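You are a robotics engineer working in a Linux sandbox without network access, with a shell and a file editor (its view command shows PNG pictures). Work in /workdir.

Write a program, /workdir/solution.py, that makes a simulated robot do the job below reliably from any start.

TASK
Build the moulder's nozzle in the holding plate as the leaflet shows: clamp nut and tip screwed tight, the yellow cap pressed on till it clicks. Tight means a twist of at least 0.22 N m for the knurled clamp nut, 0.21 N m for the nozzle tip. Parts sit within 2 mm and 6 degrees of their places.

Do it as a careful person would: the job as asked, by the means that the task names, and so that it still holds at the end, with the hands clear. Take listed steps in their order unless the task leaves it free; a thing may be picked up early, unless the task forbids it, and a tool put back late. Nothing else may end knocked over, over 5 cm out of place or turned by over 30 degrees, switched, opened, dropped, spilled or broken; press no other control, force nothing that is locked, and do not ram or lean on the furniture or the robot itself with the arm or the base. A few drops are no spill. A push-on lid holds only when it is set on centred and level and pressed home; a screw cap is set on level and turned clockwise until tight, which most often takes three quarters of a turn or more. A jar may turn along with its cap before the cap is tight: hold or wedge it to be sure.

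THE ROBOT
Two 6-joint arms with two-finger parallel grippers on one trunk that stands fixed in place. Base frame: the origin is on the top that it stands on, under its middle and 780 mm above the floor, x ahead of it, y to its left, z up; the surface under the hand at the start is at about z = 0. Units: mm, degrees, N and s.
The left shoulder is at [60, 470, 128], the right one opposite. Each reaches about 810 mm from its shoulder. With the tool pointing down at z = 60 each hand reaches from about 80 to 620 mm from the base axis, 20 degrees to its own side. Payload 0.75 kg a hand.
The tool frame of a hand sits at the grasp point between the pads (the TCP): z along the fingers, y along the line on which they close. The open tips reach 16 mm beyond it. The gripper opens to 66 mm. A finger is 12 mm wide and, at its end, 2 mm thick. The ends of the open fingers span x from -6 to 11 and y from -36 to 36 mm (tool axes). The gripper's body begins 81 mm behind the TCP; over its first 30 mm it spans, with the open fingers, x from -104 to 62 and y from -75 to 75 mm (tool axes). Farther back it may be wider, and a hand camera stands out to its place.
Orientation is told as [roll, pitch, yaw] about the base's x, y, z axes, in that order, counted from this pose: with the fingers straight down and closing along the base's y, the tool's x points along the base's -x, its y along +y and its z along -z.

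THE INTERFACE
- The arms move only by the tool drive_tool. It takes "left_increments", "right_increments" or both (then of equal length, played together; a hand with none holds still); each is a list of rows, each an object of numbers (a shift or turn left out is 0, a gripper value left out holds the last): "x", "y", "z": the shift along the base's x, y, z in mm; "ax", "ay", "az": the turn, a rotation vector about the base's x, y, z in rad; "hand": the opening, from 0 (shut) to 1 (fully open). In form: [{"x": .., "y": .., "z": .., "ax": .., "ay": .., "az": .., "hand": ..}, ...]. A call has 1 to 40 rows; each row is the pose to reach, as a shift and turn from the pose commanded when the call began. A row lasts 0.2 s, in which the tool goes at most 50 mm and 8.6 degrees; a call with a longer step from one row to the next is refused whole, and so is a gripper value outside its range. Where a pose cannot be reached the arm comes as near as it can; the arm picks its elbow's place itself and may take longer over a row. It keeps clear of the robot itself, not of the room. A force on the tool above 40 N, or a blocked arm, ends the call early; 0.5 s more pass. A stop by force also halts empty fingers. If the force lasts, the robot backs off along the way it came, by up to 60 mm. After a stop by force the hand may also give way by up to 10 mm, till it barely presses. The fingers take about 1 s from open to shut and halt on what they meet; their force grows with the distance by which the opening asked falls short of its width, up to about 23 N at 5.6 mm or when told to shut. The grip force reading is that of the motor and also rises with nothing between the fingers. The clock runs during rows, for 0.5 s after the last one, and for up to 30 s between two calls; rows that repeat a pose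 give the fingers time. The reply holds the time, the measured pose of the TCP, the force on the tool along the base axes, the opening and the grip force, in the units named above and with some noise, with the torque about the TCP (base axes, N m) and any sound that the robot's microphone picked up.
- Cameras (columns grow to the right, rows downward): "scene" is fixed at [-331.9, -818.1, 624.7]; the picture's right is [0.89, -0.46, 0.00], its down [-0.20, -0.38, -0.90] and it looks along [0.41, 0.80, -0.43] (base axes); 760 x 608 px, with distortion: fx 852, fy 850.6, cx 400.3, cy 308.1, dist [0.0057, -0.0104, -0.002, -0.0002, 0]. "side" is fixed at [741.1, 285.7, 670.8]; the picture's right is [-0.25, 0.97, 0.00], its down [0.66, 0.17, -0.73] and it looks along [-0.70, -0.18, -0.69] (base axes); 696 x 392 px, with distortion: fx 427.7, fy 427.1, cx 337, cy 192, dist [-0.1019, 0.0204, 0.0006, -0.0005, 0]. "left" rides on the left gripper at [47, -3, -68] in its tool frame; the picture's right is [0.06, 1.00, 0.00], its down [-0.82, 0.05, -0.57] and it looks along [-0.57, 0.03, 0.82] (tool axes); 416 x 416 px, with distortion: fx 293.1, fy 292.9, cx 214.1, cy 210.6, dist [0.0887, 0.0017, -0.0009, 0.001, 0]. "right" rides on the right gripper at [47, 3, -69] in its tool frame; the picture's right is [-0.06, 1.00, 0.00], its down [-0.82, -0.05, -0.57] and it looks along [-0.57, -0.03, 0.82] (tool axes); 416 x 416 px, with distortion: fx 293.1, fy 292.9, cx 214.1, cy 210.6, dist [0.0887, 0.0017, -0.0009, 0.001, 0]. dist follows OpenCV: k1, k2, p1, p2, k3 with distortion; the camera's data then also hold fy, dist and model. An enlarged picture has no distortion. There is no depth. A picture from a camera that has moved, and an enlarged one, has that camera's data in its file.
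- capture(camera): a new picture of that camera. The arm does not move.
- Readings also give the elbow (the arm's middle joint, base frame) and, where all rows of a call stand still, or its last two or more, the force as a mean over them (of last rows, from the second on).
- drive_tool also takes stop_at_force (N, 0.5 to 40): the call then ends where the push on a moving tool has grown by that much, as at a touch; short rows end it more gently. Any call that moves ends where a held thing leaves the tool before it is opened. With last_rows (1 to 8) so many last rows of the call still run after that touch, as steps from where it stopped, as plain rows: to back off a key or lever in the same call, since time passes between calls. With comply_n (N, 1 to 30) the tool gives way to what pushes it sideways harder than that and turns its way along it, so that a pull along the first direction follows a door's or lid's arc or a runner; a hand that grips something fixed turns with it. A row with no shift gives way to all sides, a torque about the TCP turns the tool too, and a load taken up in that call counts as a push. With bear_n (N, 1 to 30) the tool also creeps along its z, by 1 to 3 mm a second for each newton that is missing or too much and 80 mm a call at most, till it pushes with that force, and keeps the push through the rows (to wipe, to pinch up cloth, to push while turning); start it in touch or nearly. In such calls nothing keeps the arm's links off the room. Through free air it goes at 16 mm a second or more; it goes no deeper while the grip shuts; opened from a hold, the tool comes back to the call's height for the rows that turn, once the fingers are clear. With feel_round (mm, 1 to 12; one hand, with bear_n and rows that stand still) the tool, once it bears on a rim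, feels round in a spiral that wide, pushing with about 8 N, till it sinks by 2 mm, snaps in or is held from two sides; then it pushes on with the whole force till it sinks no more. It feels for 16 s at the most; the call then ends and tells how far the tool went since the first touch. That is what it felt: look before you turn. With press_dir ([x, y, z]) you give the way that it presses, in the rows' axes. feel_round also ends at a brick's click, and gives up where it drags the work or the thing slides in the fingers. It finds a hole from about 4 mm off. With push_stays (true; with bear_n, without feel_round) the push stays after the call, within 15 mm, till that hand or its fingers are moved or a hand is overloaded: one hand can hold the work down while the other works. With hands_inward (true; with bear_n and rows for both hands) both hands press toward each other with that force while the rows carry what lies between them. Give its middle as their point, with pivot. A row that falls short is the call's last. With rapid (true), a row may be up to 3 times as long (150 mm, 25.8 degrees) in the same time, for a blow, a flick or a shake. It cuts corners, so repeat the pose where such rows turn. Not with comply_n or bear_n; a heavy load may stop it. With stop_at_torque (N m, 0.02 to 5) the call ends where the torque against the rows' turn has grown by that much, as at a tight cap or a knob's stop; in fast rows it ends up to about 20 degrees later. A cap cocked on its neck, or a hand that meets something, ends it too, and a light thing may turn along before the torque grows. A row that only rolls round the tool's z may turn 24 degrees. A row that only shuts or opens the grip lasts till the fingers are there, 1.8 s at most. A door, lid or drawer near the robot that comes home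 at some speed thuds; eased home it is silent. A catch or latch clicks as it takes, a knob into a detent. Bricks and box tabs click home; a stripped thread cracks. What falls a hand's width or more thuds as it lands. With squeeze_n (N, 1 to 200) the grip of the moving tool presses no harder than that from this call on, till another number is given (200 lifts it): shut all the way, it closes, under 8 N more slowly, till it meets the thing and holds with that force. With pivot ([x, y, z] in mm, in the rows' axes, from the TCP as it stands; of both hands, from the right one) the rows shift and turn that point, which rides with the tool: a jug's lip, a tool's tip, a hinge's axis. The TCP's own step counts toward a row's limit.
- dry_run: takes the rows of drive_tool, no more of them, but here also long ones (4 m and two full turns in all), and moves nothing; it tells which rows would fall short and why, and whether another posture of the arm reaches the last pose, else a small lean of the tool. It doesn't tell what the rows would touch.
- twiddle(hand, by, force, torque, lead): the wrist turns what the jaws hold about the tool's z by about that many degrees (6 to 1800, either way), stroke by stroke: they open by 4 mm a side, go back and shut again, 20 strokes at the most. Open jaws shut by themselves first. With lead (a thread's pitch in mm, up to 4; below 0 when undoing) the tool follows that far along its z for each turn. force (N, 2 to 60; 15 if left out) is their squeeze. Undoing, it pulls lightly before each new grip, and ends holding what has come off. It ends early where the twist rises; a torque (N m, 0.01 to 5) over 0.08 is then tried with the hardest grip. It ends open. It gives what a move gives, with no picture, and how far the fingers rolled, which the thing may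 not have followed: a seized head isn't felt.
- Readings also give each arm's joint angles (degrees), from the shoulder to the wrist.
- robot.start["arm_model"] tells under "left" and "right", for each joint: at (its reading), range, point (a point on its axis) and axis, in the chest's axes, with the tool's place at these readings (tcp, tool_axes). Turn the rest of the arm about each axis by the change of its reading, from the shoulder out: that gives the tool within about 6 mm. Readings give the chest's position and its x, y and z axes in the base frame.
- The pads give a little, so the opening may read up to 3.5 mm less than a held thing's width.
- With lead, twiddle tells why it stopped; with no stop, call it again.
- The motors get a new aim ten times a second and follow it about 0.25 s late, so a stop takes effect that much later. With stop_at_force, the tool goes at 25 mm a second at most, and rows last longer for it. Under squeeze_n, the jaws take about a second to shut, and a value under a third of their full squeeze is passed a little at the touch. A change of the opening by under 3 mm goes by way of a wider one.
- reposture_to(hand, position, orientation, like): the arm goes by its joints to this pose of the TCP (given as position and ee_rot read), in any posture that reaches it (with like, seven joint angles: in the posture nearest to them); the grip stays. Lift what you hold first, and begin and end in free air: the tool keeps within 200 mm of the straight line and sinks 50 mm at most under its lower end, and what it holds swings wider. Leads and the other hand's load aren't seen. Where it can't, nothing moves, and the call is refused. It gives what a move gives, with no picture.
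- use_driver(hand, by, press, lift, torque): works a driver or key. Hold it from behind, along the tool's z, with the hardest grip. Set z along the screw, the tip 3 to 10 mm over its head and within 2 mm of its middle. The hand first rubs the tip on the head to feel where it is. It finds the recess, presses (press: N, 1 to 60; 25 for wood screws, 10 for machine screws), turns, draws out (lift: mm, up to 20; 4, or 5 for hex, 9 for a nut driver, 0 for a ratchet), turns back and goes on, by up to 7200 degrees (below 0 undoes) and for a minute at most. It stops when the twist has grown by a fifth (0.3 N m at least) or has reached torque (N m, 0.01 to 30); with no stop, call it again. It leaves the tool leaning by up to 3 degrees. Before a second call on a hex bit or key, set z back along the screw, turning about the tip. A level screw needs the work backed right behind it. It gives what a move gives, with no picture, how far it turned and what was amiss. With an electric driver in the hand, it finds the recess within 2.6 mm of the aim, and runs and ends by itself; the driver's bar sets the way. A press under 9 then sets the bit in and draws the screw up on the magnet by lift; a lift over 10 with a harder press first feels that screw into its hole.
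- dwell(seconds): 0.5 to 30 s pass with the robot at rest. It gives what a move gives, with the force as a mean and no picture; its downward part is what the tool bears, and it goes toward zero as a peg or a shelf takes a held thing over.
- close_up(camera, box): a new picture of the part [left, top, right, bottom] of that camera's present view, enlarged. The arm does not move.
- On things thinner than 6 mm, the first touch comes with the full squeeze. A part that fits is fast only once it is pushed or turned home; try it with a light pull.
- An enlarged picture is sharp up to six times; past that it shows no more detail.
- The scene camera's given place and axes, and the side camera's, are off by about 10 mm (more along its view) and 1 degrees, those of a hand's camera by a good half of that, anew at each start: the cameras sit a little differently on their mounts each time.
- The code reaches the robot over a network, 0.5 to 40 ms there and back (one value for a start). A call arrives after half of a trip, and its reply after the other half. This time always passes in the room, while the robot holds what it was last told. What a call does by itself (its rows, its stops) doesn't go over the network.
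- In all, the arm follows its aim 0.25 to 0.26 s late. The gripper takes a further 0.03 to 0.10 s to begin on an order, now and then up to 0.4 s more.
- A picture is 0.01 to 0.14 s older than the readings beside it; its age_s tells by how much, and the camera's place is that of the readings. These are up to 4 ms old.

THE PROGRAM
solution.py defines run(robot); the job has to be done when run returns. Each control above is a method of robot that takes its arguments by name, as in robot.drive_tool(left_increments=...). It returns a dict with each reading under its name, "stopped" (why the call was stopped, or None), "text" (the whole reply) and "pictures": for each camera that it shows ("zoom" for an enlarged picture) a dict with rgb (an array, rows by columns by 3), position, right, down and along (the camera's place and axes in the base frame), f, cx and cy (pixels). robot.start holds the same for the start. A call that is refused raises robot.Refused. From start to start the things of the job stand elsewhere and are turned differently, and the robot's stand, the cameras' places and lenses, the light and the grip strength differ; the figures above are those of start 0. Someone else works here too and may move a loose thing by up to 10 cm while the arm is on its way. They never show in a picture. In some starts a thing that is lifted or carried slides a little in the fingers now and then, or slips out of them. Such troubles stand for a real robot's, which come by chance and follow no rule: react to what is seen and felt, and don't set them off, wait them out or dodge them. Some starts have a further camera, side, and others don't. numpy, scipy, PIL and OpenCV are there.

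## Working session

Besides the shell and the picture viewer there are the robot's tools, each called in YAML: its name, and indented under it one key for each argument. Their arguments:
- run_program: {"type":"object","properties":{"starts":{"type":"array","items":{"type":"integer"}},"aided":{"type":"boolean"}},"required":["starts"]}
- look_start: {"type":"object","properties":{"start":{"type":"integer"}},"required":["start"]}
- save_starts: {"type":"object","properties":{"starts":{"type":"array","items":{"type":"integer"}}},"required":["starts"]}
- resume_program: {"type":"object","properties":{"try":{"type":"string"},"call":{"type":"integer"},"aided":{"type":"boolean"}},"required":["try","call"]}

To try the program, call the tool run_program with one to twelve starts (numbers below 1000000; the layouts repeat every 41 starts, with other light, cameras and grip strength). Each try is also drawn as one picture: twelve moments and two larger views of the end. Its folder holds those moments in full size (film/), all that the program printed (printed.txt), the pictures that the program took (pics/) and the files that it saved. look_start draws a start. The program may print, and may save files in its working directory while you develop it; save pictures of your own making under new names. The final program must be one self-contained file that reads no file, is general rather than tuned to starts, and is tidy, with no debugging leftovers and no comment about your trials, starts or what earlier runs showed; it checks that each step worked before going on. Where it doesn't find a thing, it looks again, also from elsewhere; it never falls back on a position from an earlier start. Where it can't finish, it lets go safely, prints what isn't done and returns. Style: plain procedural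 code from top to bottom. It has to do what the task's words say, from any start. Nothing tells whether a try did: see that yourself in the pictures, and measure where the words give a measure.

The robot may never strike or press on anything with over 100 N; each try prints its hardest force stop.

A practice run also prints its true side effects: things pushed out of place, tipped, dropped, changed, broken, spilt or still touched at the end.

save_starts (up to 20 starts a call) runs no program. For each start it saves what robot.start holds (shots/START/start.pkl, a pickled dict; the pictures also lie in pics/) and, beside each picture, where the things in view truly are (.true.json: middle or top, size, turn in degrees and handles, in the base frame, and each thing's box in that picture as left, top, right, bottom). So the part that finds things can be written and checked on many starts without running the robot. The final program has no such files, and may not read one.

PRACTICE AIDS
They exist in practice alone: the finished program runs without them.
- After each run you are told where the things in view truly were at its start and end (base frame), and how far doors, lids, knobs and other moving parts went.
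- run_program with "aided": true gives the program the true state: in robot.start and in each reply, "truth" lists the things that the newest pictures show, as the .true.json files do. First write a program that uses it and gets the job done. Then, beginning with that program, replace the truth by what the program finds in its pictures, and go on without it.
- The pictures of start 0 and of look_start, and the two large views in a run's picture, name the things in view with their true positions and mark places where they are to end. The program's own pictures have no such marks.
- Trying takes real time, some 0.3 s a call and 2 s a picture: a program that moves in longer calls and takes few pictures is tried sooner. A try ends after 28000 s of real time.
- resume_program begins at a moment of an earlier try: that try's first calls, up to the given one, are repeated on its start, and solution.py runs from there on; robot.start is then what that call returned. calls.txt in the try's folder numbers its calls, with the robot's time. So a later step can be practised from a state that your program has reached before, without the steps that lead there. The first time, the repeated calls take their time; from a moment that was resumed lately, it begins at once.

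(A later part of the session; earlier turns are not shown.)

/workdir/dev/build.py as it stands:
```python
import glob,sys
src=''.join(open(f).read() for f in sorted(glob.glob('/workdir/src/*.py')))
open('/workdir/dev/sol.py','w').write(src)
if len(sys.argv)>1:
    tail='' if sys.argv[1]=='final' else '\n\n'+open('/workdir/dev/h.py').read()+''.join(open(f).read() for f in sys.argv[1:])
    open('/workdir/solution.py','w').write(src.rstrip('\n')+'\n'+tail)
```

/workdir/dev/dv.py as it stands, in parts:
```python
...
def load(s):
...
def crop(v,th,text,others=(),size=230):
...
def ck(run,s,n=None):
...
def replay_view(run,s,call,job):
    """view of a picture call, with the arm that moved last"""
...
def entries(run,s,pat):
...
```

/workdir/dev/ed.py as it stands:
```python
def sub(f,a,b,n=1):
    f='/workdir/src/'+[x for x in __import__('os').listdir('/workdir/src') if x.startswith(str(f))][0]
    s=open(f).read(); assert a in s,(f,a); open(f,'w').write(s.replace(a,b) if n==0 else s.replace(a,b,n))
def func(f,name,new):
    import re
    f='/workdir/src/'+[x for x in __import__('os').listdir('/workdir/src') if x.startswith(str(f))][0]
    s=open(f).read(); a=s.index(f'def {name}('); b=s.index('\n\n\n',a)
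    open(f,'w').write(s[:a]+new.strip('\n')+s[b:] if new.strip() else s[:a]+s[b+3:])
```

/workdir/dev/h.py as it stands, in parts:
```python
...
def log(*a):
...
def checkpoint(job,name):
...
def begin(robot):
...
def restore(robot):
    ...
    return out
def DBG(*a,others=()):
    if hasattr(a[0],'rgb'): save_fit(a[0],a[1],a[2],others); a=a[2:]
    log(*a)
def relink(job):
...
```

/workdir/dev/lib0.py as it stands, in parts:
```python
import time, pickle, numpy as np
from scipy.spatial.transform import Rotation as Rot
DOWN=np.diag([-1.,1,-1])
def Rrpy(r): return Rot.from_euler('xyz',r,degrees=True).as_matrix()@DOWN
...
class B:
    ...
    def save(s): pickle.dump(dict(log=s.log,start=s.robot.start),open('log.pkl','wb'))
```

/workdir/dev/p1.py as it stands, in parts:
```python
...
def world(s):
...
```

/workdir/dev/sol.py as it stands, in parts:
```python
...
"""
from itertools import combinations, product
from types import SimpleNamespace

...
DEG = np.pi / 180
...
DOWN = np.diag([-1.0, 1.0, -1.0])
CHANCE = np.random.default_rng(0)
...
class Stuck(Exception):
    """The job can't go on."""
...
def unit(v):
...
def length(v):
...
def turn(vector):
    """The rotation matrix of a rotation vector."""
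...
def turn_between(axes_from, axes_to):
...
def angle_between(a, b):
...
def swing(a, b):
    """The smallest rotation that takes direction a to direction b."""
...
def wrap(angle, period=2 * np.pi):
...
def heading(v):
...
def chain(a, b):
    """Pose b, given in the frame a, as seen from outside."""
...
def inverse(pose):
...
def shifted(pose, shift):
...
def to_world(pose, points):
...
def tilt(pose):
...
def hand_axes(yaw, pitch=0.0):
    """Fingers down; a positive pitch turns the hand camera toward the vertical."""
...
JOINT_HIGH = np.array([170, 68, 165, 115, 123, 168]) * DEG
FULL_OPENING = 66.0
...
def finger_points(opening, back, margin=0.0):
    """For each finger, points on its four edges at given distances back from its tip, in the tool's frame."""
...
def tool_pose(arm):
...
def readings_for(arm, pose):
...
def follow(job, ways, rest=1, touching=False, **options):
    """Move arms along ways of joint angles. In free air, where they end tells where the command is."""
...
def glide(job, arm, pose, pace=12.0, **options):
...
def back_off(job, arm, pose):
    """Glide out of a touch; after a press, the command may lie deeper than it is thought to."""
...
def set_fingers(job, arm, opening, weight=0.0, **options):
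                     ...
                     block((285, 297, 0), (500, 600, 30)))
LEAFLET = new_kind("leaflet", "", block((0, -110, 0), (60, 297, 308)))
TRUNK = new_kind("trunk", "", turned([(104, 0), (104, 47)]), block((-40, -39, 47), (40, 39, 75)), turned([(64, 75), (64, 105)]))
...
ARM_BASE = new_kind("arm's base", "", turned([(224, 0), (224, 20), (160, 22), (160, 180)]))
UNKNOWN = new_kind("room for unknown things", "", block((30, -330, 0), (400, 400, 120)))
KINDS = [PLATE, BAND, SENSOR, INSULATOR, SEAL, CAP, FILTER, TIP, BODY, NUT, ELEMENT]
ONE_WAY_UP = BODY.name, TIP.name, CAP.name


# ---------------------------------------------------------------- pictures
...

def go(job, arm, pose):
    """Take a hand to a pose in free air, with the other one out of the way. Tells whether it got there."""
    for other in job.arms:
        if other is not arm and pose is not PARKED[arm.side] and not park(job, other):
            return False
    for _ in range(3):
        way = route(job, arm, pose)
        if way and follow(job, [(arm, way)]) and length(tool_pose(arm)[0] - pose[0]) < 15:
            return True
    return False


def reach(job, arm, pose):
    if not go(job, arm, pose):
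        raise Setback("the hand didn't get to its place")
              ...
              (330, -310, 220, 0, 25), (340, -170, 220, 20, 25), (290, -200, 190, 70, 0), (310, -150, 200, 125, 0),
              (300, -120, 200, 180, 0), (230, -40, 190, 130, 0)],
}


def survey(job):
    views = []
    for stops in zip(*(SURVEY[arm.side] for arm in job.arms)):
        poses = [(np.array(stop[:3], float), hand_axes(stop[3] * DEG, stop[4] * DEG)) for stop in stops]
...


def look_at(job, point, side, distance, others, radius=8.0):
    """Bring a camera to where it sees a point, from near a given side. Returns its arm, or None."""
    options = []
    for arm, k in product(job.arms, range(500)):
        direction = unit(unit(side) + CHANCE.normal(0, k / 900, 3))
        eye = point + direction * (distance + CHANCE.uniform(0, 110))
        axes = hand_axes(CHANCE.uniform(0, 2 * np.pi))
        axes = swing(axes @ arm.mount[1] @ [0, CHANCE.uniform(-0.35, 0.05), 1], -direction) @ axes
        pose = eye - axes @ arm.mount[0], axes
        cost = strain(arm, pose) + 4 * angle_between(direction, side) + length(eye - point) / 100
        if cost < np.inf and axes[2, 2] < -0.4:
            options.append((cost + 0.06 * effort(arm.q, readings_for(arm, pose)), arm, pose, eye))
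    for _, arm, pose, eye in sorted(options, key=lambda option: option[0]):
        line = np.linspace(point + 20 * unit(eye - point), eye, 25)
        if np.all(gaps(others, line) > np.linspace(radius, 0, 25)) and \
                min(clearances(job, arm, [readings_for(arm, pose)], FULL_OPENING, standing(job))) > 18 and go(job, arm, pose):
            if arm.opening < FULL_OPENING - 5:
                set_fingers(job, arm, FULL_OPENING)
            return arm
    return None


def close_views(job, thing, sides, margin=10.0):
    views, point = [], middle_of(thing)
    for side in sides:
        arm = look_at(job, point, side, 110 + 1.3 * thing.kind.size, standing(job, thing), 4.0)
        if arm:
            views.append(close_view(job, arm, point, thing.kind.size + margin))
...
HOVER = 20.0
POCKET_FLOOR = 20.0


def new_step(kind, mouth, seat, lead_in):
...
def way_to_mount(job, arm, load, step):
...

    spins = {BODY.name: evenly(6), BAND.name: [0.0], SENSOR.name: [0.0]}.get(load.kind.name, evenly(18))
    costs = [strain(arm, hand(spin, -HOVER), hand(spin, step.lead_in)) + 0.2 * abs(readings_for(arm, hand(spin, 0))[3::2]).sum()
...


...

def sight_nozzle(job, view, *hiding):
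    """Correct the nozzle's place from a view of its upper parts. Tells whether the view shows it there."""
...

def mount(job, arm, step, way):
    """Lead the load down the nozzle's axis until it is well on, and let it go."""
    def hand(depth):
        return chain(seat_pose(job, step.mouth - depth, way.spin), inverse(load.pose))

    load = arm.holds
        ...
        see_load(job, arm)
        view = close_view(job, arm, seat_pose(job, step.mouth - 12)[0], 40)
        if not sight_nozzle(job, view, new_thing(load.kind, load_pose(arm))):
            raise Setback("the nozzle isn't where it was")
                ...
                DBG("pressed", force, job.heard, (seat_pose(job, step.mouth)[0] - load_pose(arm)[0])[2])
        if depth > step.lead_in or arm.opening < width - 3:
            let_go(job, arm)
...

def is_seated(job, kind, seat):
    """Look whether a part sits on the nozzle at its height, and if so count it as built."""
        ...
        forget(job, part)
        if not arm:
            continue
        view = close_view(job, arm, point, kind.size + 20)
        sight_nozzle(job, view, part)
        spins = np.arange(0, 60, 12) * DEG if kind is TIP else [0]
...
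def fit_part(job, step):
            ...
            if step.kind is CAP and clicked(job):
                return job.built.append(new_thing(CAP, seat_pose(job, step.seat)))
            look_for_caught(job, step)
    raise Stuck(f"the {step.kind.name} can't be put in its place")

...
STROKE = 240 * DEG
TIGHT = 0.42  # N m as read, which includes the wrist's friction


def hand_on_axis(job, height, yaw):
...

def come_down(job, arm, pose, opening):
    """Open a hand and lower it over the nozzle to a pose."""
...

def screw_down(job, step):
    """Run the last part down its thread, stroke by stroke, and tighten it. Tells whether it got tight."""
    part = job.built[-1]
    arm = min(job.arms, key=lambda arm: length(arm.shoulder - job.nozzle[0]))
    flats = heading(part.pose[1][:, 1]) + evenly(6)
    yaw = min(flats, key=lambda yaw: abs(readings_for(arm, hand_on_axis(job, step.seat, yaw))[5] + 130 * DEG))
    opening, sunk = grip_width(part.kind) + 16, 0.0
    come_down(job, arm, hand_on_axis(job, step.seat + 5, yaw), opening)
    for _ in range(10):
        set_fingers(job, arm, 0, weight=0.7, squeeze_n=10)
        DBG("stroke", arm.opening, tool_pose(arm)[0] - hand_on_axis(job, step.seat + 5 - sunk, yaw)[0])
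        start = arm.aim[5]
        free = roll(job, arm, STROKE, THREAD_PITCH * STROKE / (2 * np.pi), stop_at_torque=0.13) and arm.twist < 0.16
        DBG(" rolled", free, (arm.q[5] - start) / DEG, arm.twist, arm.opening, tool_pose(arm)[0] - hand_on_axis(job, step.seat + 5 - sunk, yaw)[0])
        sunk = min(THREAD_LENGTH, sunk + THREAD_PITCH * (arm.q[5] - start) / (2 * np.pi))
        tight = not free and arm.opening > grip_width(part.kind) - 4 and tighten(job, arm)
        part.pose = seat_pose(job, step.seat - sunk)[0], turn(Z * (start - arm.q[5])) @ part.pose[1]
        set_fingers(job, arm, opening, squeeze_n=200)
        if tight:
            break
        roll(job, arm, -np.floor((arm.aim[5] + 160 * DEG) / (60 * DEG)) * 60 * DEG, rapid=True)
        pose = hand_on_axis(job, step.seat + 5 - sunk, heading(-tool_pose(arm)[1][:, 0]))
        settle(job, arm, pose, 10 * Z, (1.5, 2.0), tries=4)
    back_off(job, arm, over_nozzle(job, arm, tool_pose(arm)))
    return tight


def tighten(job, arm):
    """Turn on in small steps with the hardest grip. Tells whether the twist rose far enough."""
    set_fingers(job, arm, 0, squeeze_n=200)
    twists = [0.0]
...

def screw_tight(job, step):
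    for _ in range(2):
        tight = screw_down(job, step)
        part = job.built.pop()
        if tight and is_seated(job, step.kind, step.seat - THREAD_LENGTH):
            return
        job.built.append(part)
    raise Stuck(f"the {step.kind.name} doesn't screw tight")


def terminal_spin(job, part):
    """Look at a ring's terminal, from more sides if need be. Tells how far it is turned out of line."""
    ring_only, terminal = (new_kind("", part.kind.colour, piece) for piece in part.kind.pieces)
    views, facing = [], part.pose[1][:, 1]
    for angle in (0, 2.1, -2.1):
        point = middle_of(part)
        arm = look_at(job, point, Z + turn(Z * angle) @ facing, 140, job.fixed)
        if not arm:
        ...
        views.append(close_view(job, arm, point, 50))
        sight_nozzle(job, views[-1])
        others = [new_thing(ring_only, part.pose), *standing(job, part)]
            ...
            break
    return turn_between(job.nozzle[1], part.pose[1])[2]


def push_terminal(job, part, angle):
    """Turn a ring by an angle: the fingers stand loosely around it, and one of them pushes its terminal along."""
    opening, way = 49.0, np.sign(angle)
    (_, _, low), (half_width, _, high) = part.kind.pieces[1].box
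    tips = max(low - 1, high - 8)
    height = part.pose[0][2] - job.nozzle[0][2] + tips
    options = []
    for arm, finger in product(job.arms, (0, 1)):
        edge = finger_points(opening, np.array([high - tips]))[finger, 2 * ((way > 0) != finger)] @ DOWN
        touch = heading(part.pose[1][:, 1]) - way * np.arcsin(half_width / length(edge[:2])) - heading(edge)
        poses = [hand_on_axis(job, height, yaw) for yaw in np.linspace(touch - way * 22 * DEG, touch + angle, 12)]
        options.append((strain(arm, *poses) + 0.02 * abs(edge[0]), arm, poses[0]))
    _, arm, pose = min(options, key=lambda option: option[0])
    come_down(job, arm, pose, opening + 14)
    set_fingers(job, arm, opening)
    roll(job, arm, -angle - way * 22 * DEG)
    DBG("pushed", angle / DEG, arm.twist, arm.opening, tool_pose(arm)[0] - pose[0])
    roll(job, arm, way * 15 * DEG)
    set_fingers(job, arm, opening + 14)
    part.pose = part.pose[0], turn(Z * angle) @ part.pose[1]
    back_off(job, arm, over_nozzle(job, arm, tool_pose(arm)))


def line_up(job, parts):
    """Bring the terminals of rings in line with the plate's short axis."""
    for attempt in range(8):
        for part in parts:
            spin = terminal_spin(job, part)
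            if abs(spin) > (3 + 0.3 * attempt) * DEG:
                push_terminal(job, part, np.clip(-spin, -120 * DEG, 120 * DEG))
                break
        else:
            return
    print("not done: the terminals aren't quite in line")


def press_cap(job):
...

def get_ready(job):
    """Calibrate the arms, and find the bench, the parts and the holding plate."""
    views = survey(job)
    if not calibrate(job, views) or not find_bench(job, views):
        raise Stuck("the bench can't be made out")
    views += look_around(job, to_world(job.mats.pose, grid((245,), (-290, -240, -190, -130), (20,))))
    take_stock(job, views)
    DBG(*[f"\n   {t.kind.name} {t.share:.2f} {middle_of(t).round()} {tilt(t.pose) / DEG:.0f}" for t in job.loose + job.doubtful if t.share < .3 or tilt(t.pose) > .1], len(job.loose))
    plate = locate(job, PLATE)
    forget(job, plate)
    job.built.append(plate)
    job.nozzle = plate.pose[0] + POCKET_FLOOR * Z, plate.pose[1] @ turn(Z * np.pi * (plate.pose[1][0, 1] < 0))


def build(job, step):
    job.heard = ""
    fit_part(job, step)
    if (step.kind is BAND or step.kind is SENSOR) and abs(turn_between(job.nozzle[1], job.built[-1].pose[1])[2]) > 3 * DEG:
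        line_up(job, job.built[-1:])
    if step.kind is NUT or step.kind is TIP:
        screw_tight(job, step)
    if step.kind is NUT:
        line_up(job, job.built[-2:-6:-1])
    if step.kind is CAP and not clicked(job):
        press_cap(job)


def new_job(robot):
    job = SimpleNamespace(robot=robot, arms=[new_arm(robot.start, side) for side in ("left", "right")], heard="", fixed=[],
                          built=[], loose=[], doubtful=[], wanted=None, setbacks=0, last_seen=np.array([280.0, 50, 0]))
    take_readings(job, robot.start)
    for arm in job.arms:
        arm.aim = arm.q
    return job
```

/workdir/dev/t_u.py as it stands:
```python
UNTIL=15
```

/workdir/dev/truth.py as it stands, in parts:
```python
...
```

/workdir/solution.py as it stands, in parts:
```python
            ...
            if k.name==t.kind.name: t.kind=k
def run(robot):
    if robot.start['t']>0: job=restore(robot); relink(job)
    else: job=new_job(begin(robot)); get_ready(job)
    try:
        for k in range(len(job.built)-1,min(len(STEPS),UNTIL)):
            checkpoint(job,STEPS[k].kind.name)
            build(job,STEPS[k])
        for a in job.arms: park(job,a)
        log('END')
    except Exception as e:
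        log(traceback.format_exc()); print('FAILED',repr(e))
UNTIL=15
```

View /workdir/dev/a.png

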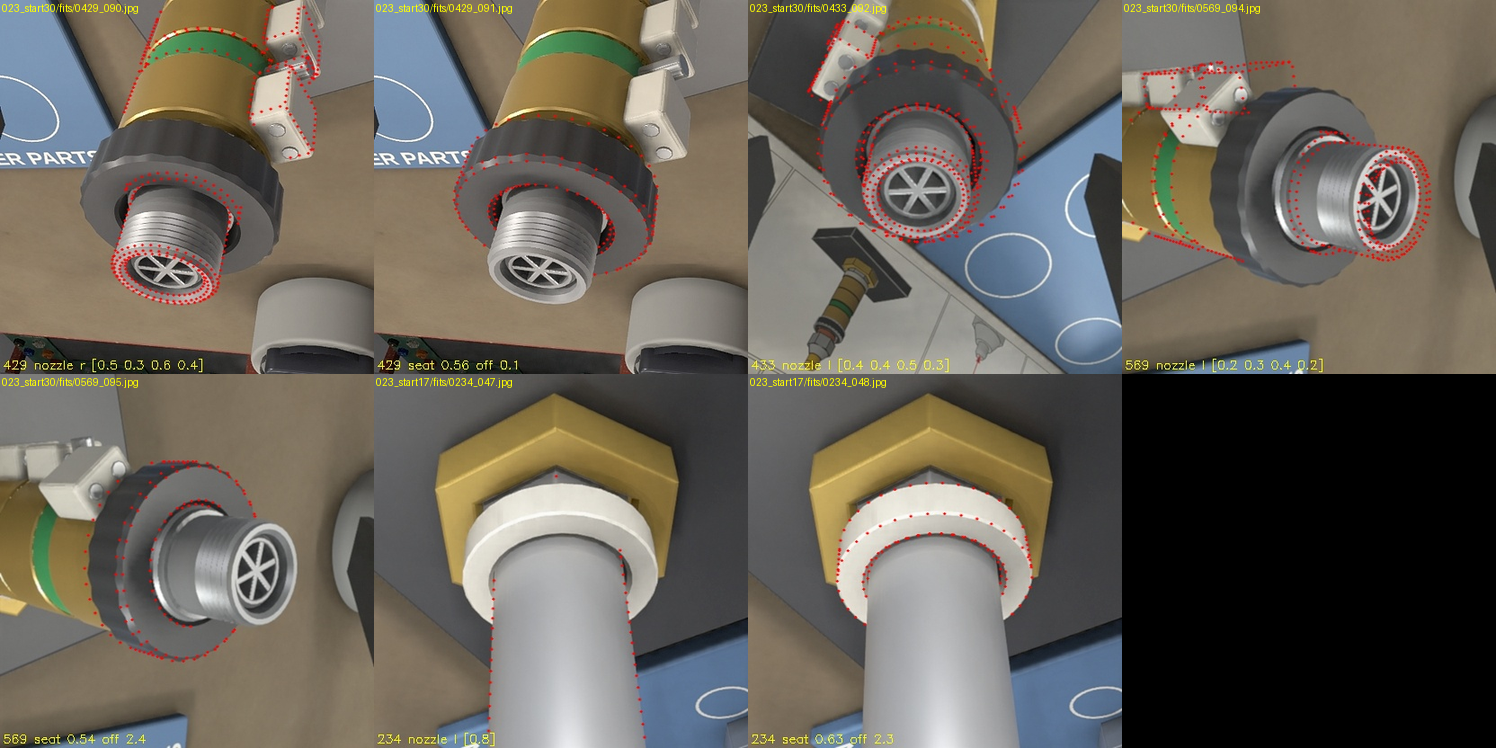

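```bash
cd /workdir/dev && cat > x.py <<'EOF'
from ed import *
sub('10','from itertools import combinations, product\n','import time\nfrom itertools import combinations, product\n')
sub('15','block((30, -330, 0), (400, 400, 120))','block((30, -330, -400), (400, 400, 120))')
func('50','go','''
def go(job, arm, pose):
    """Take a hand to a pose in free air, with the other one out of the way. Tells whether it got there."""
    for other in job.arms:
        if other is not arm and pose is not PARKED[arm.side] and not park(job, other):
            return False
    for _ in range(3):
        way = route(job, arm, pose) or route(job, arm, pose)
        if not way:
            break
        if follow(job, [(arm, way)]) and length(tool_pose(arm)[0] - pose[0]) < 15:
            return True
    return False
''')
sub('55','''

def survey(job):''','''PATIENCE = 3600  # seconds


def survey(job):''') if 0 else None
sub('55','''(230, -40, 190, 130, 0)],
}
''','''(230, -40, 190, 130, 0)],
}
PATIENCE = 3600.0  # seconds of working and thinking
''')
func('55','look_at','''
def look_at(job, point, side, distance, others, radius=8.0):
    """Bring a camera to where it sees a point, from near a given side. Returns its arm, or None."""
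    if job.reply["t"] + time.process_time() > PATIENCE:
        raise Stuck("it is taking too long")
    options, failures = [], 0
    for arm, k in product(job.arms, range(500)):
        direction = unit(unit(side) + CHANCE.normal(0, k / 900, 3))
        eye = point + direction * (distance + CHANCE.uniform(0, 110))
        axes = hand_axes(CHANCE.uniform(0, 2 * np.pi))
        axes = swing(axes @ arm.mount[1] @ [0, CHANCE.uniform(-0.35, 0.05), 1], -direction) @ axes
        pose = eye - axes @ arm.mount[0], axes
        cost = strain(arm, pose) + 4 * angle_between(direction, side) + length(eye - point) / 100
        if cost < np.inf and axes[2, 2] < -0.4:
            options.append((cost + 0.06 * effort(arm.q, readings_for(arm, pose)), arm, pose, eye))
    for _, arm, pose, eye in sorted(options, key=lambda option: option[0]):
        line = np.linspace(point + 20 * unit(eye - point), eye, 25)
        if failures < 5 and np.all(gaps(others, line) > np.linspace(radius, 0, 25)) and \\
                min(clearances(job, arm, [readings_for(arm, pose)], FULL_OPENING, standing(job))) > 18:
            if go(job, arm, pose):
                if arm.opening < FULL_OPENING - 5:
                    set_fingers(job, arm, FULL_OPENING)
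                return arm
            failures += 1
    DBG("NO VIEW", point, failures)
    return None
''')
func('70','sight_nozzle','''
def sight_nozzle(job, views, point, *hiding):
    """Correct the nozzle's place from views of its parts near a point. Tells whether they show it there."""
    marks = [part for part in job.built if part.kind.radius > 10 and gaps([part], point[None])[0] < 38]
    shift = 0 * Z
    for scatter, tolerance, count in (2.6, 0.9, 1500), (1.2, 0.4, 700), (0.5, 0.2, 400), (0.25, 0.15, 300):
        shifts = np.r_[[0 * Z, shift], shift + CHANCE.normal(0, scatter, (count, 3))]
        shares = np.array([edge_shares(part.kind, part.pose[0] + shifts, np.array([part.pose[1]] * len(shifts)), views,
                                       [*standing(job, part), *hiding], tolerance) for part in marks])
        best = np.argmax(shares.sum(0) - 0.005 * (job.nozzle[0][2] + shifts[:, 2] - POCKET_FLOOR) ** 2)
        shift = shifts[best]
    found = shares[:, best].max() > 0.3
    job.nozzle = shifted(job.nozzle, shift * found)
    for part in job.built:
        part.pose = shifted(part.pose, shift * found)
    DBG(views[-1], marks, f"nozzle {views[0].arm.side[0]} {shares[:, best].round(1)}", shift, job.nozzle[0][2] - 20, others=[*standing(job), *hiding])
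    return found


def find_plate(job):
    """Make sure that the empty holding plate is where it was seen, or else find it anew."""
    for _ in range(4):
        if not job.built:
            plate = locate(job, PLATE)
            forget(job, plate)
            job.built.append(plate)
            job.nozzle = plate.pose[0] + POCKET_FLOOR * Z, plate.pose[1] @ turn(Z * np.pi * (plate.pose[1][0, 1] < 0))
        point = seat_pose(job, 8)[0]
        arm = look_at(job, point, Z, 150, job.fixed + job.loose)
        if not arm or sight_nozzle(job, [close_view(job, arm, point, 40)], point):
            return
        forget(job, job.built.pop())
    raise Stuck("the holding plate can't be found")
''')
sub('70','''        view = close_view(job, arm, seat_pose(job, step.mouth - 12)[0], 40)
        if not sight_nozzle(job, view, new_thing(load.kind, load_pose(arm))):''','''        point = seat_pose(job, step.mouth - 12)[0]
        if not sight_nozzle(job, [close_view(job, arm, point, 40)], point, new_thing(load.kind, load_pose(arm))):''')
sub('70','''    def hand(depth):
        return chain(seat_pose(job, step.mouth - depth, way.spin), inverse(load.pose))
''','''    def hand(depth, twist=0.0):
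        return chain(seat_pose(job, step.mouth - depth, way.spin + twist), inverse(load.pose))
''')
sub('70','''        if depth > step.lead_in or arm.opening < width - 3:''','''        if load.kind is BODY and depth > step.lead_in:
            # Screwing would turn the body against the pocket's flats, and the terminals with it.
            glide(job, arm, hand(depth, -2 * POCKET_PLAY), touching=True, rest=3)
            press_down(job, arm, 3)
        if depth > step.lead_in or arm.opening < width - 3:''')
sub('60','POCKET_FLOOR = 20.0\n','POCKET_FLOOR = 20.0\nPOCKET_PLAY = 3.3 * DEG  # how far the body can turn either way\n')
func('70','is_seated','''
def spin_of(job, part):
    return turn_between(job.nozzle[1], part.pose[1])[2]


def seen_seated(job, part, view):
    """Whether a view shows a part at its place on the nozzle, and no higher; if so, its spin is taken from the view."""
    kind, inside = part.kind, part.kind.name in INSIDE
    spins = np.arange(0, 60, 12) * DEG if kind is TIP else np.array([0, -15, 15]) * DEG if kind is BAND else [0, 0]
    spread = 0.7, 0.7, 1 if inside else 2.2, 0.5, 0.5, 5 * (kind.period > 0)
    seen = new_thing(kind, max((fit(kind, (part.pose[0], part.pose[1] @ turn(Z * spin)), [view], spread, others=standing(job),
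                                    crowd=200, rounds=10) for spin in spins), key=lambda entry: entry[1])[0])
    off = seen.pose[0] - part.pose[0]
    DBG(view, [seen], f"seat {likeness(job, seen, [view], 0.2):.2f}", off, spin_of(job, seen) / DEG, others=standing(job))
    if likeness(job, seen, [view], 0.2) < (0.2 if inside else 0.26) or length(off[:2]) > 2.5 or off[2] > (5 if inside else 2.8):
        return False
    part.pose = part.pose[0], seat_pose(job, 0, spin_of(job, seen))[1]
    return True


def is_seated(job, kind, seat):
    """Look whether a part sits on the nozzle at its height, and if so count it as built."""
    inside = kind.name in INSIDE
    point = seat_pose(job, seat + kind.height * (1.0 if inside else 0.8 if kind is BODY else 0.4))[0]
    for angle in (1.0, -1.0, 3.0):
        part = new_thing(kind, seat_pose(job, seat))
        side = Z if inside else Z + turn(Z * angle) @ job.nozzle[1][:, 1]
        job.loose.append(part)
        arm = look_at(job, point, side, 225 - seat if inside else 110 + 1.3 * kind.size, job.built[:2] * inside + job.fixed, 6.0)
        forget(job, part)
        if arm:
            view = close_view(job, arm, point, kind.size + 20)
            sight_nozzle(job, [view], seat_pose(job, 128 if inside else seat)[0], part)
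            part.pose = seat_pose(job, seat)
            if seen_seated(job, part, view):
                job.built.append(part)
                return True
    return False
'''.replace("0.8 if kind is BODY else ",""))
sub('15','ONE_WAY_UP = BODY.name, TIP.name, CAP.name\n','ONE_WAY_UP = BODY.name, TIP.name, CAP.name\nINSIDE = FILTER.name, ELEMENT.name\n')
sub('70','''            if not arm:
                job.wanted = locate''','''            if not arm:
                if step.kind is BODY:
                    find_plate(job)
                job.wanted = locate''')
sub('70','''                return job.built.append(new_thing(CAP, seat_pose(job, step.seat)))
''','''                job.built.append(new_thing(CAP, seat_pose(job, step.seat)))
                return
''')
sub('80','''TIGHT = 0.42  # N m as read, which includes the wrist's friction
''','''TIGHT = 0.42  # N m as read, which includes the wrist's friction
IN_LINE = -POCKET_PLAY / 2
''')
func('80','come_down','''
def come_down(job, arm, height, yaw, opening):
    """Open a hand, centre it over the nozzle by two views from opposite sides, and lower its fingertips to a height."""
    place, axes = over_nozzle(job, arm, hand_on_axis(job, height, yaw))
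    aside = -np.sign(readings_for(arm, (place, axes))[5]) * 150 * DEG
    point = seat_pose(job, 116)[0]
    set_fingers(job, arm, opening)
    reach(job, arm, (place, axes @ turn(Z * aside)))
    views = [close_view(job, arm, point, 40)]
    roll(job, arm, -aside, rapid=True)
    roll(job, arm, 0)
    sight_nozzle(job, views + [close_view(job, arm, point, 40)], point)
    glide(job, arm, hand_on_axis(job, height, yaw), 6)
    settle(job, arm, hand_on_axis(job, height, yaw), 10 * Z, (1.0, 1.8), tries=4)
    DBG("came down", tool_pose(arm)[0] - hand_on_axis(job, height, yaw)[0])
''')
func('80','screw_down','''
def screw_down(job, step):
    """Run the last part down its thread, stroke by stroke, and tighten it. Tells whether it got tight."""
    part = job.built[-1]
    arm = min(job.arms, key=lambda arm: length(arm.shoulder - job.nozzle[0]))
    flats = heading(part.pose[1][:, 1]) + evenly(6)
    yaw = min(flats, key=lambda yaw: abs(readings_for(arm, hand_on_axis(job, step.seat, yaw))[5] + 130 * DEG))
    opening, sunk, tips = grip_width(part.kind) + 16, step.seat - height_of(job, part), step.seat + 2.0
    come_down(job, arm, tips - 0.6 * sunk, yaw, opening)
    for _ in range(12):
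        set_fingers(job, arm, 0, weight=0.7, squeeze_n=10)
        DBG("stroke", arm.opening, tool_pose(arm)[0] - hand_on_axis(job, step.seat - sunk, yaw)[0])
        start = arm.aim[5]
        free = roll(job, arm, STROKE, THREAD_PITCH * STROKE / (2 * np.pi), stop_at_torque=0.13) and arm.twist < 0.16
        held = arm.opening > grip_width(part.kind) - 4
        sunk = min(THREAD_LENGTH, sunk + THREAD_PITCH * (arm.q[5] - start) / (2 * np.pi))
        DBG(" rolled", free, (arm.q[5] - start) / DEG, arm.twist, arm.opening, tool_pose(arm)[0] - hand_on_axis(job, step.seat - sunk, yaw)[0])
        tight = held and not free and tighten(job, arm)
        part.pose = seat_pose(job, step.seat - sunk)[0], turn(Z * (start - arm.q[5])) @ part.pose[1]
        set_fingers(job, arm, opening, squeeze_n=200)
        if tight:
            break
        if not held:
            tips = max(tips - 1.5, step.seat - 2.5)
        roll(job, arm, -np.floor((arm.aim[5] + 160 * DEG) / (60 * DEG)) * 60 * DEG, rapid=True)
        pose = hand_on_axis(job, tips - 0.6 * sunk, heading(-tool_pose(arm)[1][:, 0]))
        settle(job, arm, pose, 10 * Z, (1.5, 2.0), tries=4)
    back_off(job, arm, over_nozzle(job, arm, tool_pose(arm)))
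    return tight
''')
sub('70','''def spin_of(job, part):''','''def height_of(job, part):
    return part.pose[0][2] - job.nozzle[0][2]


def spin_of(job, part):''')
func('80','screw_tight','''
def screw_tight(job, step):
    """Screw the last part down until it is tight; one whose thread doesn't take is set on anew."""
    for attempt in range(4):
        tight = screw_down(job, step)
        part = job.built.pop()
        turned_enough = height_of(job, part) < step.seat - 0.8 * THREAD_LENGTH
        down = is_seated(job, step.kind, step.seat - THREAD_LENGTH)
        if not down and not tight and (turned_enough or attempt):
            look_for_caught(job, step)
            fit_part(job, step)
        elif not down:
            job.built.append(part)
        if tight and (down or turned_enough):
            return
    raise Stuck(f"the {step.kind.name} doesn't screw tight")
''')
sub('80','''Tells how far it is turned out of line."""''','''Tells how far it is out of line."""''')
sub('80','sight_nozzle(job, views[-1])','sight_nozzle(job, views[-1:], point)')
sub('80','''    return turn_between(job.nozzle[1], part.pose[1])[2]''','''    return spin_of(job, part) - IN_LINE''')
func('80','push_terminal','''
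def push_terminal(job, part, angle):
    """Turn a ring by an angle: the fingers stand loosely around it, and one pushes its terminal along while the camera watches."""
    opening, way, goal = 49.0, np.sign(angle), spin_of(job, part) + angle
    (_, _, low), (half_width, _, high) = part.kind.pieces[1].box
    tips = max(low - 1, high - 8)
    height = height_of(job, part) + tips
    options = []
    for arm, finger in product(job.arms, (0, 1)):
        edge = finger_points(opening, np.array([high - tips]))[finger, 2 * ((way > 0) != finger)] @ DOWN
        touch = heading(part.pose[1][:, 1]) - way * np.arcsin(half_width / length(edge[:2])) - heading(edge)
        yaws = np.linspace(touch - way * 22 * DEG, touch + angle + way * 12 * DEG, 12)
        cost = strain(arm, *(hand_on_axis(job, height, yaw) for yaw in yaws)) + 0.02 * edge[0]
        options.append((cost + length(arm.shoulder - job.nozzle[0]) / 500, arm, yaws[0]))
    _, arm, yaw = min(options, key=lambda option: option[0])
    come_down(job, arm, height, yaw, opening + 14)
    set_fingers(job, arm, opening, weight=0.5)
    roll(job, arm, -angle - way * 15 * DEG)
    gained = max(abs(angle) - 7 * DEG, 0)
    for _ in range(9):
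        part.pose = part.pose[0], turn(Z * way * gained) @ part.pose[1]
        point = middle_of(part)
        views = [close_view(job, arm, point, 42)]
        sight_nozzle(job, views, point)
        pose, _ = fit(part.kind, part.pose, views, (0.4, 0.4, 0.3, 0, 0, 4), others=standing(job, part), crowd=150)
        part.pose = part.pose[0], pose[1]
        rest = way * wrap(goal - spin_of(job, part))
        DBG(views[0], [new_thing(part.kind, pose)], f"push {_:.2f} rest {rest / DEG:.1f}", arm.twist, others=standing(job, part))
        if rest < 0.8 * DEG or abs(arm.aim[5]) > JOINT_HIGH[5]:
            break
        gained = min(rest + 0.4 * DEG, 5 * DEG) / 2
        roll(job, arm, -2 * way * gained)
    roll(job, arm, way * 15 * DEG)
    set_fingers(job, arm, opening + 14)
    back_off(job, arm, over_nozzle(job, arm, tool_pose(arm)))
''')
func('80','line_up','''
def line_up(job, parts, clamp=None):
    """Bring the terminals of rings in line with the plate's short axis. A clamp nut over them is tightened again after each push."""
    for attempt in range(7):
        for part in parts:
            off = terminal_spin(job, part)
            if abs(off) > ((3.3 if clamp else 2.2) + 0.15 * attempt) * DEG:
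                break
        else:
            return
        if clamp and off < 0:
            off -= 2 * POCKET_PLAY
        push_terminal(job, part, np.clip(-off, -120 * DEG, 120 * DEG))
        if clamp:
            screw_tight(job, clamp)
    print("the terminals may not be quite in line")
''')
func('80','get_ready','''
def get_ready(job):
    """Calibrate the arms, and find the bench and the things on it."""
    views = []
    for _ in range(3):
        views = views[-20:] + survey(job)
        if calibrate(job, views) and find_bench(job, views):
            break
        for arm in job.arms:
            arm.errors = np.zeros(8)
    else:
        raise Stuck("the bench can't be made out")
    views += look_around(job, to_world(job.mats.pose, grid((245,), (-290, -240, -190, -130), (20,))))
    take_stock(job, views)
    DBG(*[f"\\n   {t.kind.name} {t.share:.2f} {middle_of(t).round()} {tilt(t.pose) / DEG:.0f}" for t in job.loose + job.doubtful if t.share < .3 or tilt(t.pose) > .1], len(job.loose))
''')
func('80','build','''
def build(job, step):
    job.heard = ""
    fit_part(job, step)
    if (step.kind is BAND or step.kind is SENSOR) and abs(spin_of(job, job.built[-1]) - IN_LINE) > 2 * DEG:
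        line_up(job, job.built[-1:])
    if step.kind is NUT or step.kind is TIP:
        screw_tight(job, step)
    if step.kind is NUT:
        line_up(job, job.built[-5:-1], step)
    if step.kind is CAP and not clicked(job):
        press_cap(job)


def withdraw(job):
    """Put down what is still held, and take both hands away from the work."""
    for arm in job.arms:
        try:
            if arm.holds:
                set_down(job, arm)
            if job.built and not park(job, arm):
                back_off(job, arm, shifted(tool_pose(arm), 50 * Z))
        except (Setback, job.robot.Refused) as trouble:
            print(f"the {arm.side} hand isn't clear: {trouble}")
''')
s=open('/workdir/src/80_fastening.py').read().rstrip('\n')+'''


def run(robot):
    job, steps = new_job(robot), list(STEPS)
    try:
        get_ready(job)
        while steps:
            DBG(job, steps[0].kind.name)
            build(job, steps[0])
            steps.pop(0)
        print("The nozzle is built.")
    except (Setback, Stuck, robot.Refused) as trouble:
        print(f"Stopped: {trouble}. Not done: " + ", ".join(step.kind.name for step in steps))
        DBG(traceback.format_exc())
    withdraw(job)


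'''
open('/workdir/src/80_fastening.py','w').write(s)
sub('60','BAND.name: [0.0], SENSOR.name: [0.0]','BAND.name: [IN_LINE], SENSOR.name: [IN_LINE]')
sub('80','IN_LINE = -POCKET_PLAY / 2\n','')
sub('60','either way\n','either way\nIN_LINE = -POCKET_PLAY / 2  # the terminals\' spin\n')
EOF
python3 x.py
cat > t_all.py <<'EOF'
run_final=run
def run(robot):
    try:
        if robot.start['t']==0: return run_final(begin(robot))
        job=restore(robot); relink(job)
        for st in STEPS[max(len(job.built)-1,0):UNTIL]:
            checkpoint(job,st.kind.name); build(job,st)
        withdraw(job)
    except Exception as e:
        log(traceback.format_exc()); print('FAILED',repr(e))
    finally: log('END cpu',time.process_time())
EOF
python3 - <<'EOF'
s=open('h.py').read()
s=s.replace("def DBG(*a,others=()):\n","def DBG(*a,others=()):\n    if hasattr(a[0],'arms'): return checkpoint(*a)\n")
open('h.py','w').write(s)
open('build.py','w').write('''import glob,sys
src=''.join(open(f).read() for f in sorted(glob.glob('/workdir/src/*.py')))
open('/workdir/dev/sol.py','w').write(src)
if len(sys.argv)>1:
    if sys.argv[1]=='final':
        src=''.join(l for l in src.splitlines(True) if not l.strip().startswith('DBG(')); tail=''; assert 'DBG' not in src
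    else: tail='\\n\\n'+open('/workdir/dev/h.py').read()+''.join(open(f).read() for f in sys.argv[1:])
    open('/workdir/solution.py','w').write(src.rstrip('\\n')+'\\n'+tail)
''')
EOF
python3 build.py; cat > q7.py <<'EOF'
from dv import *
import collections
D=collections.defaultdict(list); last=[None]
sol.DBG=lambda *a,**k: last.__setitem__(0,a[2:])
for s in map(int,sys.argv[1:]):
  seen=collections.Counter()
  for c,cur,l in entries('023',s,r'\] seat '):
    job=ck('023',s,c); k=len(job.built)-1; st=STEPS[k]; seen[k]+=1
    if st.kind is ELEMENT and k not in(2,5): continue
    seat0=st.seat-6*(st.kind.name in(NUT.name,TIP.name) and seen[k]>1); inside=st.kind.name in INSIDE
    v=replay_view('023',s,c,job); out=[]
    for low in (0,) if inside or k==0 else (0,5):
        job=ck('023',s,c); seat=seat0-low; part=new_thing(st.kind,seat_pose(job,seat))
        sight_nozzle(job,[v],seat_pose(job,128 if inside else seat)[0],part); part.pose=seat_pose(job,seat)
        ok=seen_seated(job,part,v); out.append(f'{"Y" if ok else "n"}{last[0][0][6:]}/{last[0][1][2]:.1f}')
    D[s].append(st.kind.name.split()[-1][:4]+' '+' '.join(out))
  print(s,' | '.join(D[s]))
EOF
export OMP_NUM_THREADS=1; (timeout 500 python3 q7.py 17 30 20 > a.txt 2>&1 &  timeout 500 python3 q7.py 0 14 5 > b.txt 2>&1; wait); cat a.txt b.txt
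```

```text
17 body Y.44/1.2 | filt Y.55/0.1 | elem Y.36/-0.2 | elem Y.55/1.0 | ring Y.62/-0.4 n.63/4.9 | ring Y.60/-0.5 n.59/5.7
30 body Y.51/1.5 | filt Y.59/0.1 | elem Y.37/-0.4 | elem Y.55/0.4 | ring Y.59/0.4 n.59/5.4 | band Y.53/-0.6 n.56/4.2 | band Y.52/-1.2 Y.51/2.1 | band Y.47/1.4 n.46/6.2 | ring Y.50/-0.5 n.50/4.0 | band Y.50/-0.9 n.48/5.9 | nut Y.56/-0.5 n.56/4.6 | nut Y.53/0.8 n.50/6.0 | nut Y.57/-1.5 n.57/3.7
20 body Y.47/1.6 | filt Y.57/1.6 | filt Y.56/3.1 | elem Y.31/-0.8 | elem Y.55/0.7 | ring Y.60/-0.7 n.59/4.2 | ring Y.58/0.9 n.57/6.2 | band Y.55/-0.4 n.54/5.0 | band Y.52/0.6 n.52/4.4 | ring Y.51/-1.4 n.50/3.2 | band Y.48/-0.6 n.48/4.5 | nut Y.53/-0.8 n.51/4.2 | nut Y.52/-0.0 n.52/4.9 | ring Y.51/-0.6 n.54/4.3 | tip Y.52/-2.1 Y.53/2.8 | tip Y.51/-3.0 Y.52/2.2 | cap Y.53/-2.1 n.53/2.9 | cap Y.59/-1.7 n.59/3.2
0 body Y.49/1.6 | filt Y.52/1.6 | elem Y.34/-0.6 | elem Y.50/1.0 | ring Y.64/-0.1 n.64/4.1 | band Y.51/0.3 n.53/4.1 | band Y.47/-0.6 n.47/4.2 | ring Y.50/-0.6 n.48/4.4 | band Y.51/0.1 n.51/5.2 | nut Y.51/0.8 n.49/5.1 | nut Y.51/0.5 n.52/5.6 | ring Y.49/0.5 n.49/4.9 | tip Y.51/0.6 n.50/5.3 | tip Y.51/2.7 n.50/6.0 | cap Y.59/-1.3 n.58/3.6
14 body Y.50/0.4 | filt Y.38/-0.4 | elem Y.39/1.2 | elem Y.53/1.3 | ring Y.61/-0.4 n.61/5.0 | band Y.50/0.1 n.50/5.4 | band Y.52/-0.2 n.52/5.2 | ring Y.51/-0.8 n.48/3.4 | band Y.45/0.8 n.44/4.1 | nut Y.52/1.1 n.52/6.2 | nut Y.48/1.1 n.48/6.3 | ring Y.53/-0.1 n.57/4.5 | tip Y.52/-2.2 n.52/2.9 | tip Y.55/1.0 Y.55/2.5 | cap Y.54/-2.0 n.60/3.0
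5 body Y.46/0.8 | filt Y.54/0.3 | elem Y.39/-0.3 | elem Y.53/-0.2 | ring Y.59/-0.3 n.58/4.6 | band Y.53/-1.4 n.53/3.2 | band Y.48/0.3 n.48/5.4 | ring Y.51/0.5 n.50/3.7 | band Y.46/-1.5 n.48/4.7 | nut Y.53/0.0 n.51/6.3 | nut Y.49/1.1 n.47/5.6 | ring Y.52/-0.2 n.52/4.8 | tip Y.51/-0.1 n.50/3.9 | tip Y.53/-2.0 Y.53/2.6 | cap Y.52/-2.2 Y.56/2.7
```

```bash
cd /workdir/dev && cat p1.py; python3 - <<'EOF'
import truth
for s in range(41):
    for t in truth.things(s):
        if t['name'] in ('mixing element','melt filter','tip cap','nozzle tip','copper sealing ring','nozzle body') and t['centre'][0]>395: print(s,t['name'][-7:],t['centre'],t['yaw'],end=' | ')
print([ (t['name'],t['centre']) for t in truth.things(28) if 'plate' in t['name']])
EOF
ls ../runs/019_start28 ../shots/28/pics
```

```text
from dv import *
job,views=load(3); base=job.mats.pose; fixed=job.fixed
def world(s):
    T=[t for t in truth.things(s) if t['name'] in BYNAME]
    pl=[t for t in T if t['name']==PLATE.name][0]; sh=round(pl['centre'][1]/100)*100
    pose=(np.array([173.,sh,0]),np.eye(3)); job.mats=new_thing(MATS,pose)
    job.fixed=[new_thing(FURNITURE, pose), new_thing(LEAFLET, chain(pose, (219 * X, turn(Y * 29.7 * DEG))))]+fixed[2:]
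    job.loose=[]
    for t in T:
        k=BYNAME[t['name']]; th=new_thing(k,true_pose(t)); tl=t.get('tilt',0)*DEG
        if tl>.05:
            c=middle_of(th); hs=[(t['yaw']+90*SG)*DEG] if tl>1.4 else evenly(24)
            if k is BODY and tl<1.4: hs=[{14:-57,17:-62,15:-5,18:-8}[s]*DEG]
            ps=[turned_to(th,turn(np.array([-np.sin(h),np.cos(h),0])*tl)@th.pose[1]) for h in hs]
            th.pose=max(ps,key=lambda p:gaps([job.mats],to_world(p,k.edges[:,:3])).min()+min(0,lowest(k,p)))
        if k is PLATE: plate=th
        else: job.loose.append(th)
    A=plate.pose[1] if plate.pose[1][0,1]>0 else plate.pose[1]@turn(Z*np.pi)
    job.built=[plate]; job.nozzle=(plate.pose[0]+20*Z,A); job.setbacks=0
    for a in job.arms: a.q=readings_for(a,PARKED[a.side]); a.opening=66; a.holds=None
if __name__=='__main__':
  SG=int(sys.argv[1])
  for s in map(int,sys.argv[2:]):
    world(s); o=[]; t0=time.time()
    for st in STEPS:
        c=[t for t in job.loose if t.kind is st.kind]
        if c:
            th=job.wanted=c[0]; g=choose_grip(job,th,st); job.loose=[t for t in job.loose if t is not th]
            nm=st.kind.name.split()[-1 if 'ring' not in st.kind.name else 0][:3]+(f'@{tilt(th.pose)/DEG:.0f}' if tilt(th.pose)>.05 else '')
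            if not g: o.append(nm+':NONE')
            else:
                lean=180-tilt(g.load.pose)/DEG; sd=hasattr(g.way,'hand')
                if lean>10 or sd or g.room<4 or g.cost+g.way.cost>3: o.append(f"{nm}:{g.arm.side[0]}{lean:.0f},r{g.room:.0f}"+(f",set{tilt(g.way.pose)/DEG:.0f}" if sd else ''))
        job.built.append(new_thing(st.kind,seat_pose(job,st.seat)))
    print(s,*o,f'{time.time()-t0:.0f}s',flush=True)
4 ng ring [398.0, -143.0, 10.0] -180.0 | 6 element [415.0, -38.0, 8.0] 93.0 | 6 element [405.0, -81.0, 8.0] 90.0 | 7 element [406.0, -161.0, 8.0] 105.0 | 7 tip cap [409.0, -251.0, 8.0] -105.0 | 12 ng ring [409.0, -150.0, 10.0] -33.0 | 13 element [409.0, -182.0, 8.0] -90.0 | 14 le body [436.0, -280.0, 38.0] -148.0 | 15 le body [414.0, -146.0, 69.0] 89.0 | 16 zle tip [404.0, -190.0, 23.0] -44.0 | 17 le body [435.0, -190.0, 33.0] -153.0 | 18 le body [445.0, -64.0, 61.0] 172.0 | 19 element [409.0, -221.0, 8.0] 90.0 | 22  filter [404.0, -173.0, 8.0] -109.0 | 23 zle tip [403.0, -87.0, 23.0] 120.0 | 28 element [412.0, -125.0, 8.0] -87.0 | 29 element [404.0, -153.0, 8.0] -89.0 | 30  filter [413.0, -236.0, 8.0] 91.0 | 34  filter [412.0, -213.0, 8.0] 95.0 | 39 zle tip [401.0, -203.0, 24.0] -160.0 | [('holding plate', [321.0, 4.0, 16.0])]
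../runs/019_start28:
calls.txt
film
film.png
fits
job.pkl
log.txt
pics
printed.txt
replies.txt
solution.py

../shots/28/pics:
000_left.json
000_left.png
000_left.true.json
000_right.json
000_right.png
000_right.true.json
000_scene.json
000_scene.png
000_scene.true.json
000_side.json
000_side.png
000_side.true.json
```

```bash
cd /workdir/dev && cat > q8.py <<'EOF'
import p1
from p1 import *
p1.SG=1
world(28)
th=[t for t in job.loose if t.kind is ELEMENT and tilt(t.pose)>1][0]; job.wanted=th
print(middle_of(th),th.pose[1][:,2])
print([(t.kind.name,middle_of(t).round(),round(tilt(t.pose)/DEG)) for t in job.loose if length(middle_of(t)-middle_of(th))<110])
job.loose=[t for t in job.loose if t.kind.name not in(BODY.name,FILTER.name,ELEMENT.name) or t is th]
G=possible_grips(job,th); print(len(G))
for name in ('leaflet','furniture'):
    f=job.fixed; job.fixed=[t for t in f if t.kind.name!=name]; G=possible_grips(job,th); print(name,len(G),[(round(g.room,1),round(180-tilt(g.load.pose)/DEG)) for g in G[:5]]); job.fixed=f
job.loose=[th]; G=possible_grips(job,th); print('alone',len(G),[(round(g.room,1),round(180-tilt(g.load.pose)/DEG)) for g in G[:5]])
EOF
OMP_NUM_THREADS=1 python3 q8.py; python3 - <<'EOF'
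from PIL import Image
import json
t=json.load(open('/workdir/shots/28/pics/000_scene.true.json'))
t=t if isinstance(t,list) else t['things']
b=[x for x in t if 'element' in x['name'] and 412 in [round(v) for v in (x.get('centre') or x.get('middle'))]][0]['box']
im=Image.open('/workdir/shots/28/pics/000_scene.png'); cx,cy=(b[0]+b[2])//2,(b[1]+b[3])//2
im.crop((cx-70,cy-60,cx+70,cy+50)).resize((700,550),Image.BICUBIC).save('/workdir/dev/a.png')
EOF
```

```text
[ 412. -125.    8.] [1.   0.05 0.  ]
[('mixing element', array([ 412., -125.,    8.]), 90), ('mixing element', array([ 352., -194.,   17.]), 0)]
2
leaflet 14 [(np.float64(6.0), 45), (np.float64(6.0), 54), (np.float64(4.7), 54), (np.float64(5.0), 63), (np.float64(4.9), 126)]
furniture 8 [(np.float64(-0.0), 72), (np.float64(-1.0), 81), (np.float64(-1.7), 45), (np.float64(-1.3), 81), (np.float64(-1.9), 45)]
alone 2 [(np.float64(-1.7), 45), (np.float64(-1.9), 45)]
```

View /workdir/dev/a.png

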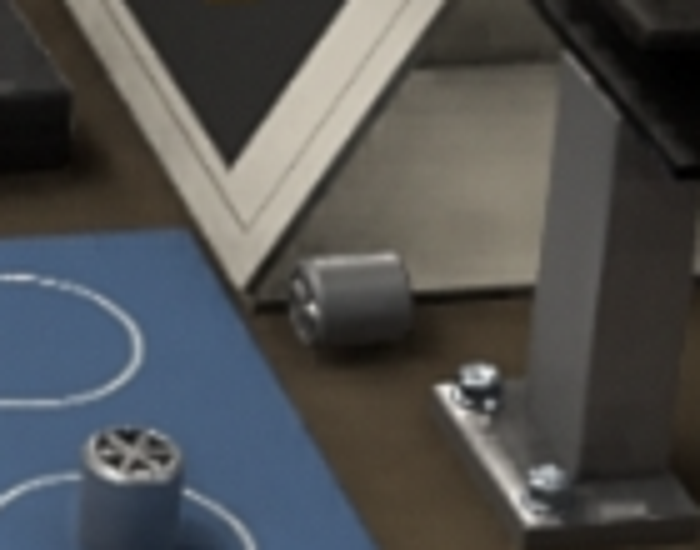

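```bash
cd /workdir/dev && python3 - <<'EOF'
from ed import *
sub('15','block((0, -110, 0), (60, 297, 308)))','block((0, -110, 0), (6, 297, 308)), block((0, -90, 0), (60, 297, 308)))')
EOF
python3 build.py; export OMP_NUM_THREADS=1; python3 q8.py | tail -1; (python3 p1.py 1 28 & python3 p1.py -1 28; wait)
```

```text
alone 7 [(np.float64(-1.7), 45), (np.float64(-1.8), 45), (np.float64(-1.5), 135), (np.float64(-2.9), 54), (np.float64(-2.8), 63)]
28 bod@91:r63,r7 ele@90:r45,r-2 cap:r18,r9 12s
28 bod@91:l72,r9 ele@90:r45,r-2 cap:r18,r9 12s
```

```bash
cd /workdir && python3 dev/build.py dev/t_all.py dev/t_u.py && cat > dev/names.py <<'EOF'
import ast,builtins,sys,symtable
src=open(sys.argv[1]).read(); top=symtable.symtable(src,'s','exec'); G={s.get_name() for s in top.get_symbols() if s.is_assigned() or s.is_imported()}; used=set()
def walk(t):
    for s in t.get_symbols():
        if s.is_referenced() and (s.is_global() or t is top):
            used.add(s.get_name())
            if s.get_name() not in G and not hasattr(builtins,s.get_name()): print('undefined',t.get_name(),s.get_name())
        if t is not top and s.is_local() and not s.is_referenced() and s.get_name()!='_' and not any(s.get_name() in c.get_identifiers() for c in t.get_children()) and s.get_name()[0]!='.': print('unused',t.get_name(),s.get_name())
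    for c in t.get_children(): walk(c)
walk(top); print('unused globals',G-used)
EOF
python3 dev/names.py solution.py; grep -n "sight_nozzle(\|come_down(" solution.py | cut -c1-150
```

```text
unused follow rest
unused straight_way arm
unused edge_distances edges
unused edge_distances runs
unused shared_landmarks points
unused genexpr k
unused standing without
unused colour_mask hues
unused best_views others
unused colour_share others
unused colour_share points
unused take_best shift
unused take_best sway
unused route at_ends
unused way_to_mount hand
unused sight_nozzle point
unused sight_nozzle tolerance
unused terminal_spin terminal
unused Counted __init__
unused Counted __getattr__
unused globals {'true_things'}
1345:def sight_nozzle(job, views, point, *hiding):
1373:        if not arm or sight_nozzle(job, [close_view(job, arm, point, 40)], point):
1389:        if not sight_nozzle(job, [close_view(job, arm, point, 40)], point, new_thing(load.kind, load_pose(arm))):
1454:            sight_nozzle(job, [view], seat_pose(job, 128 if inside else seat)[0], part)
1527:def come_down(job, arm, height, yaw, opening):
1537:    sight_nozzle(job, views + [close_view(job, arm, point, 40)], point)
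1556:    come_down(job, arm, tips - 0.6 * sunk, yaw, opening)
1618:        sight_nozzle(job, views[-1:], point)
1645:    come_down(job, arm, height, yaw, opening + 14)
1653:        sight_nozzle(job, views, point)
```

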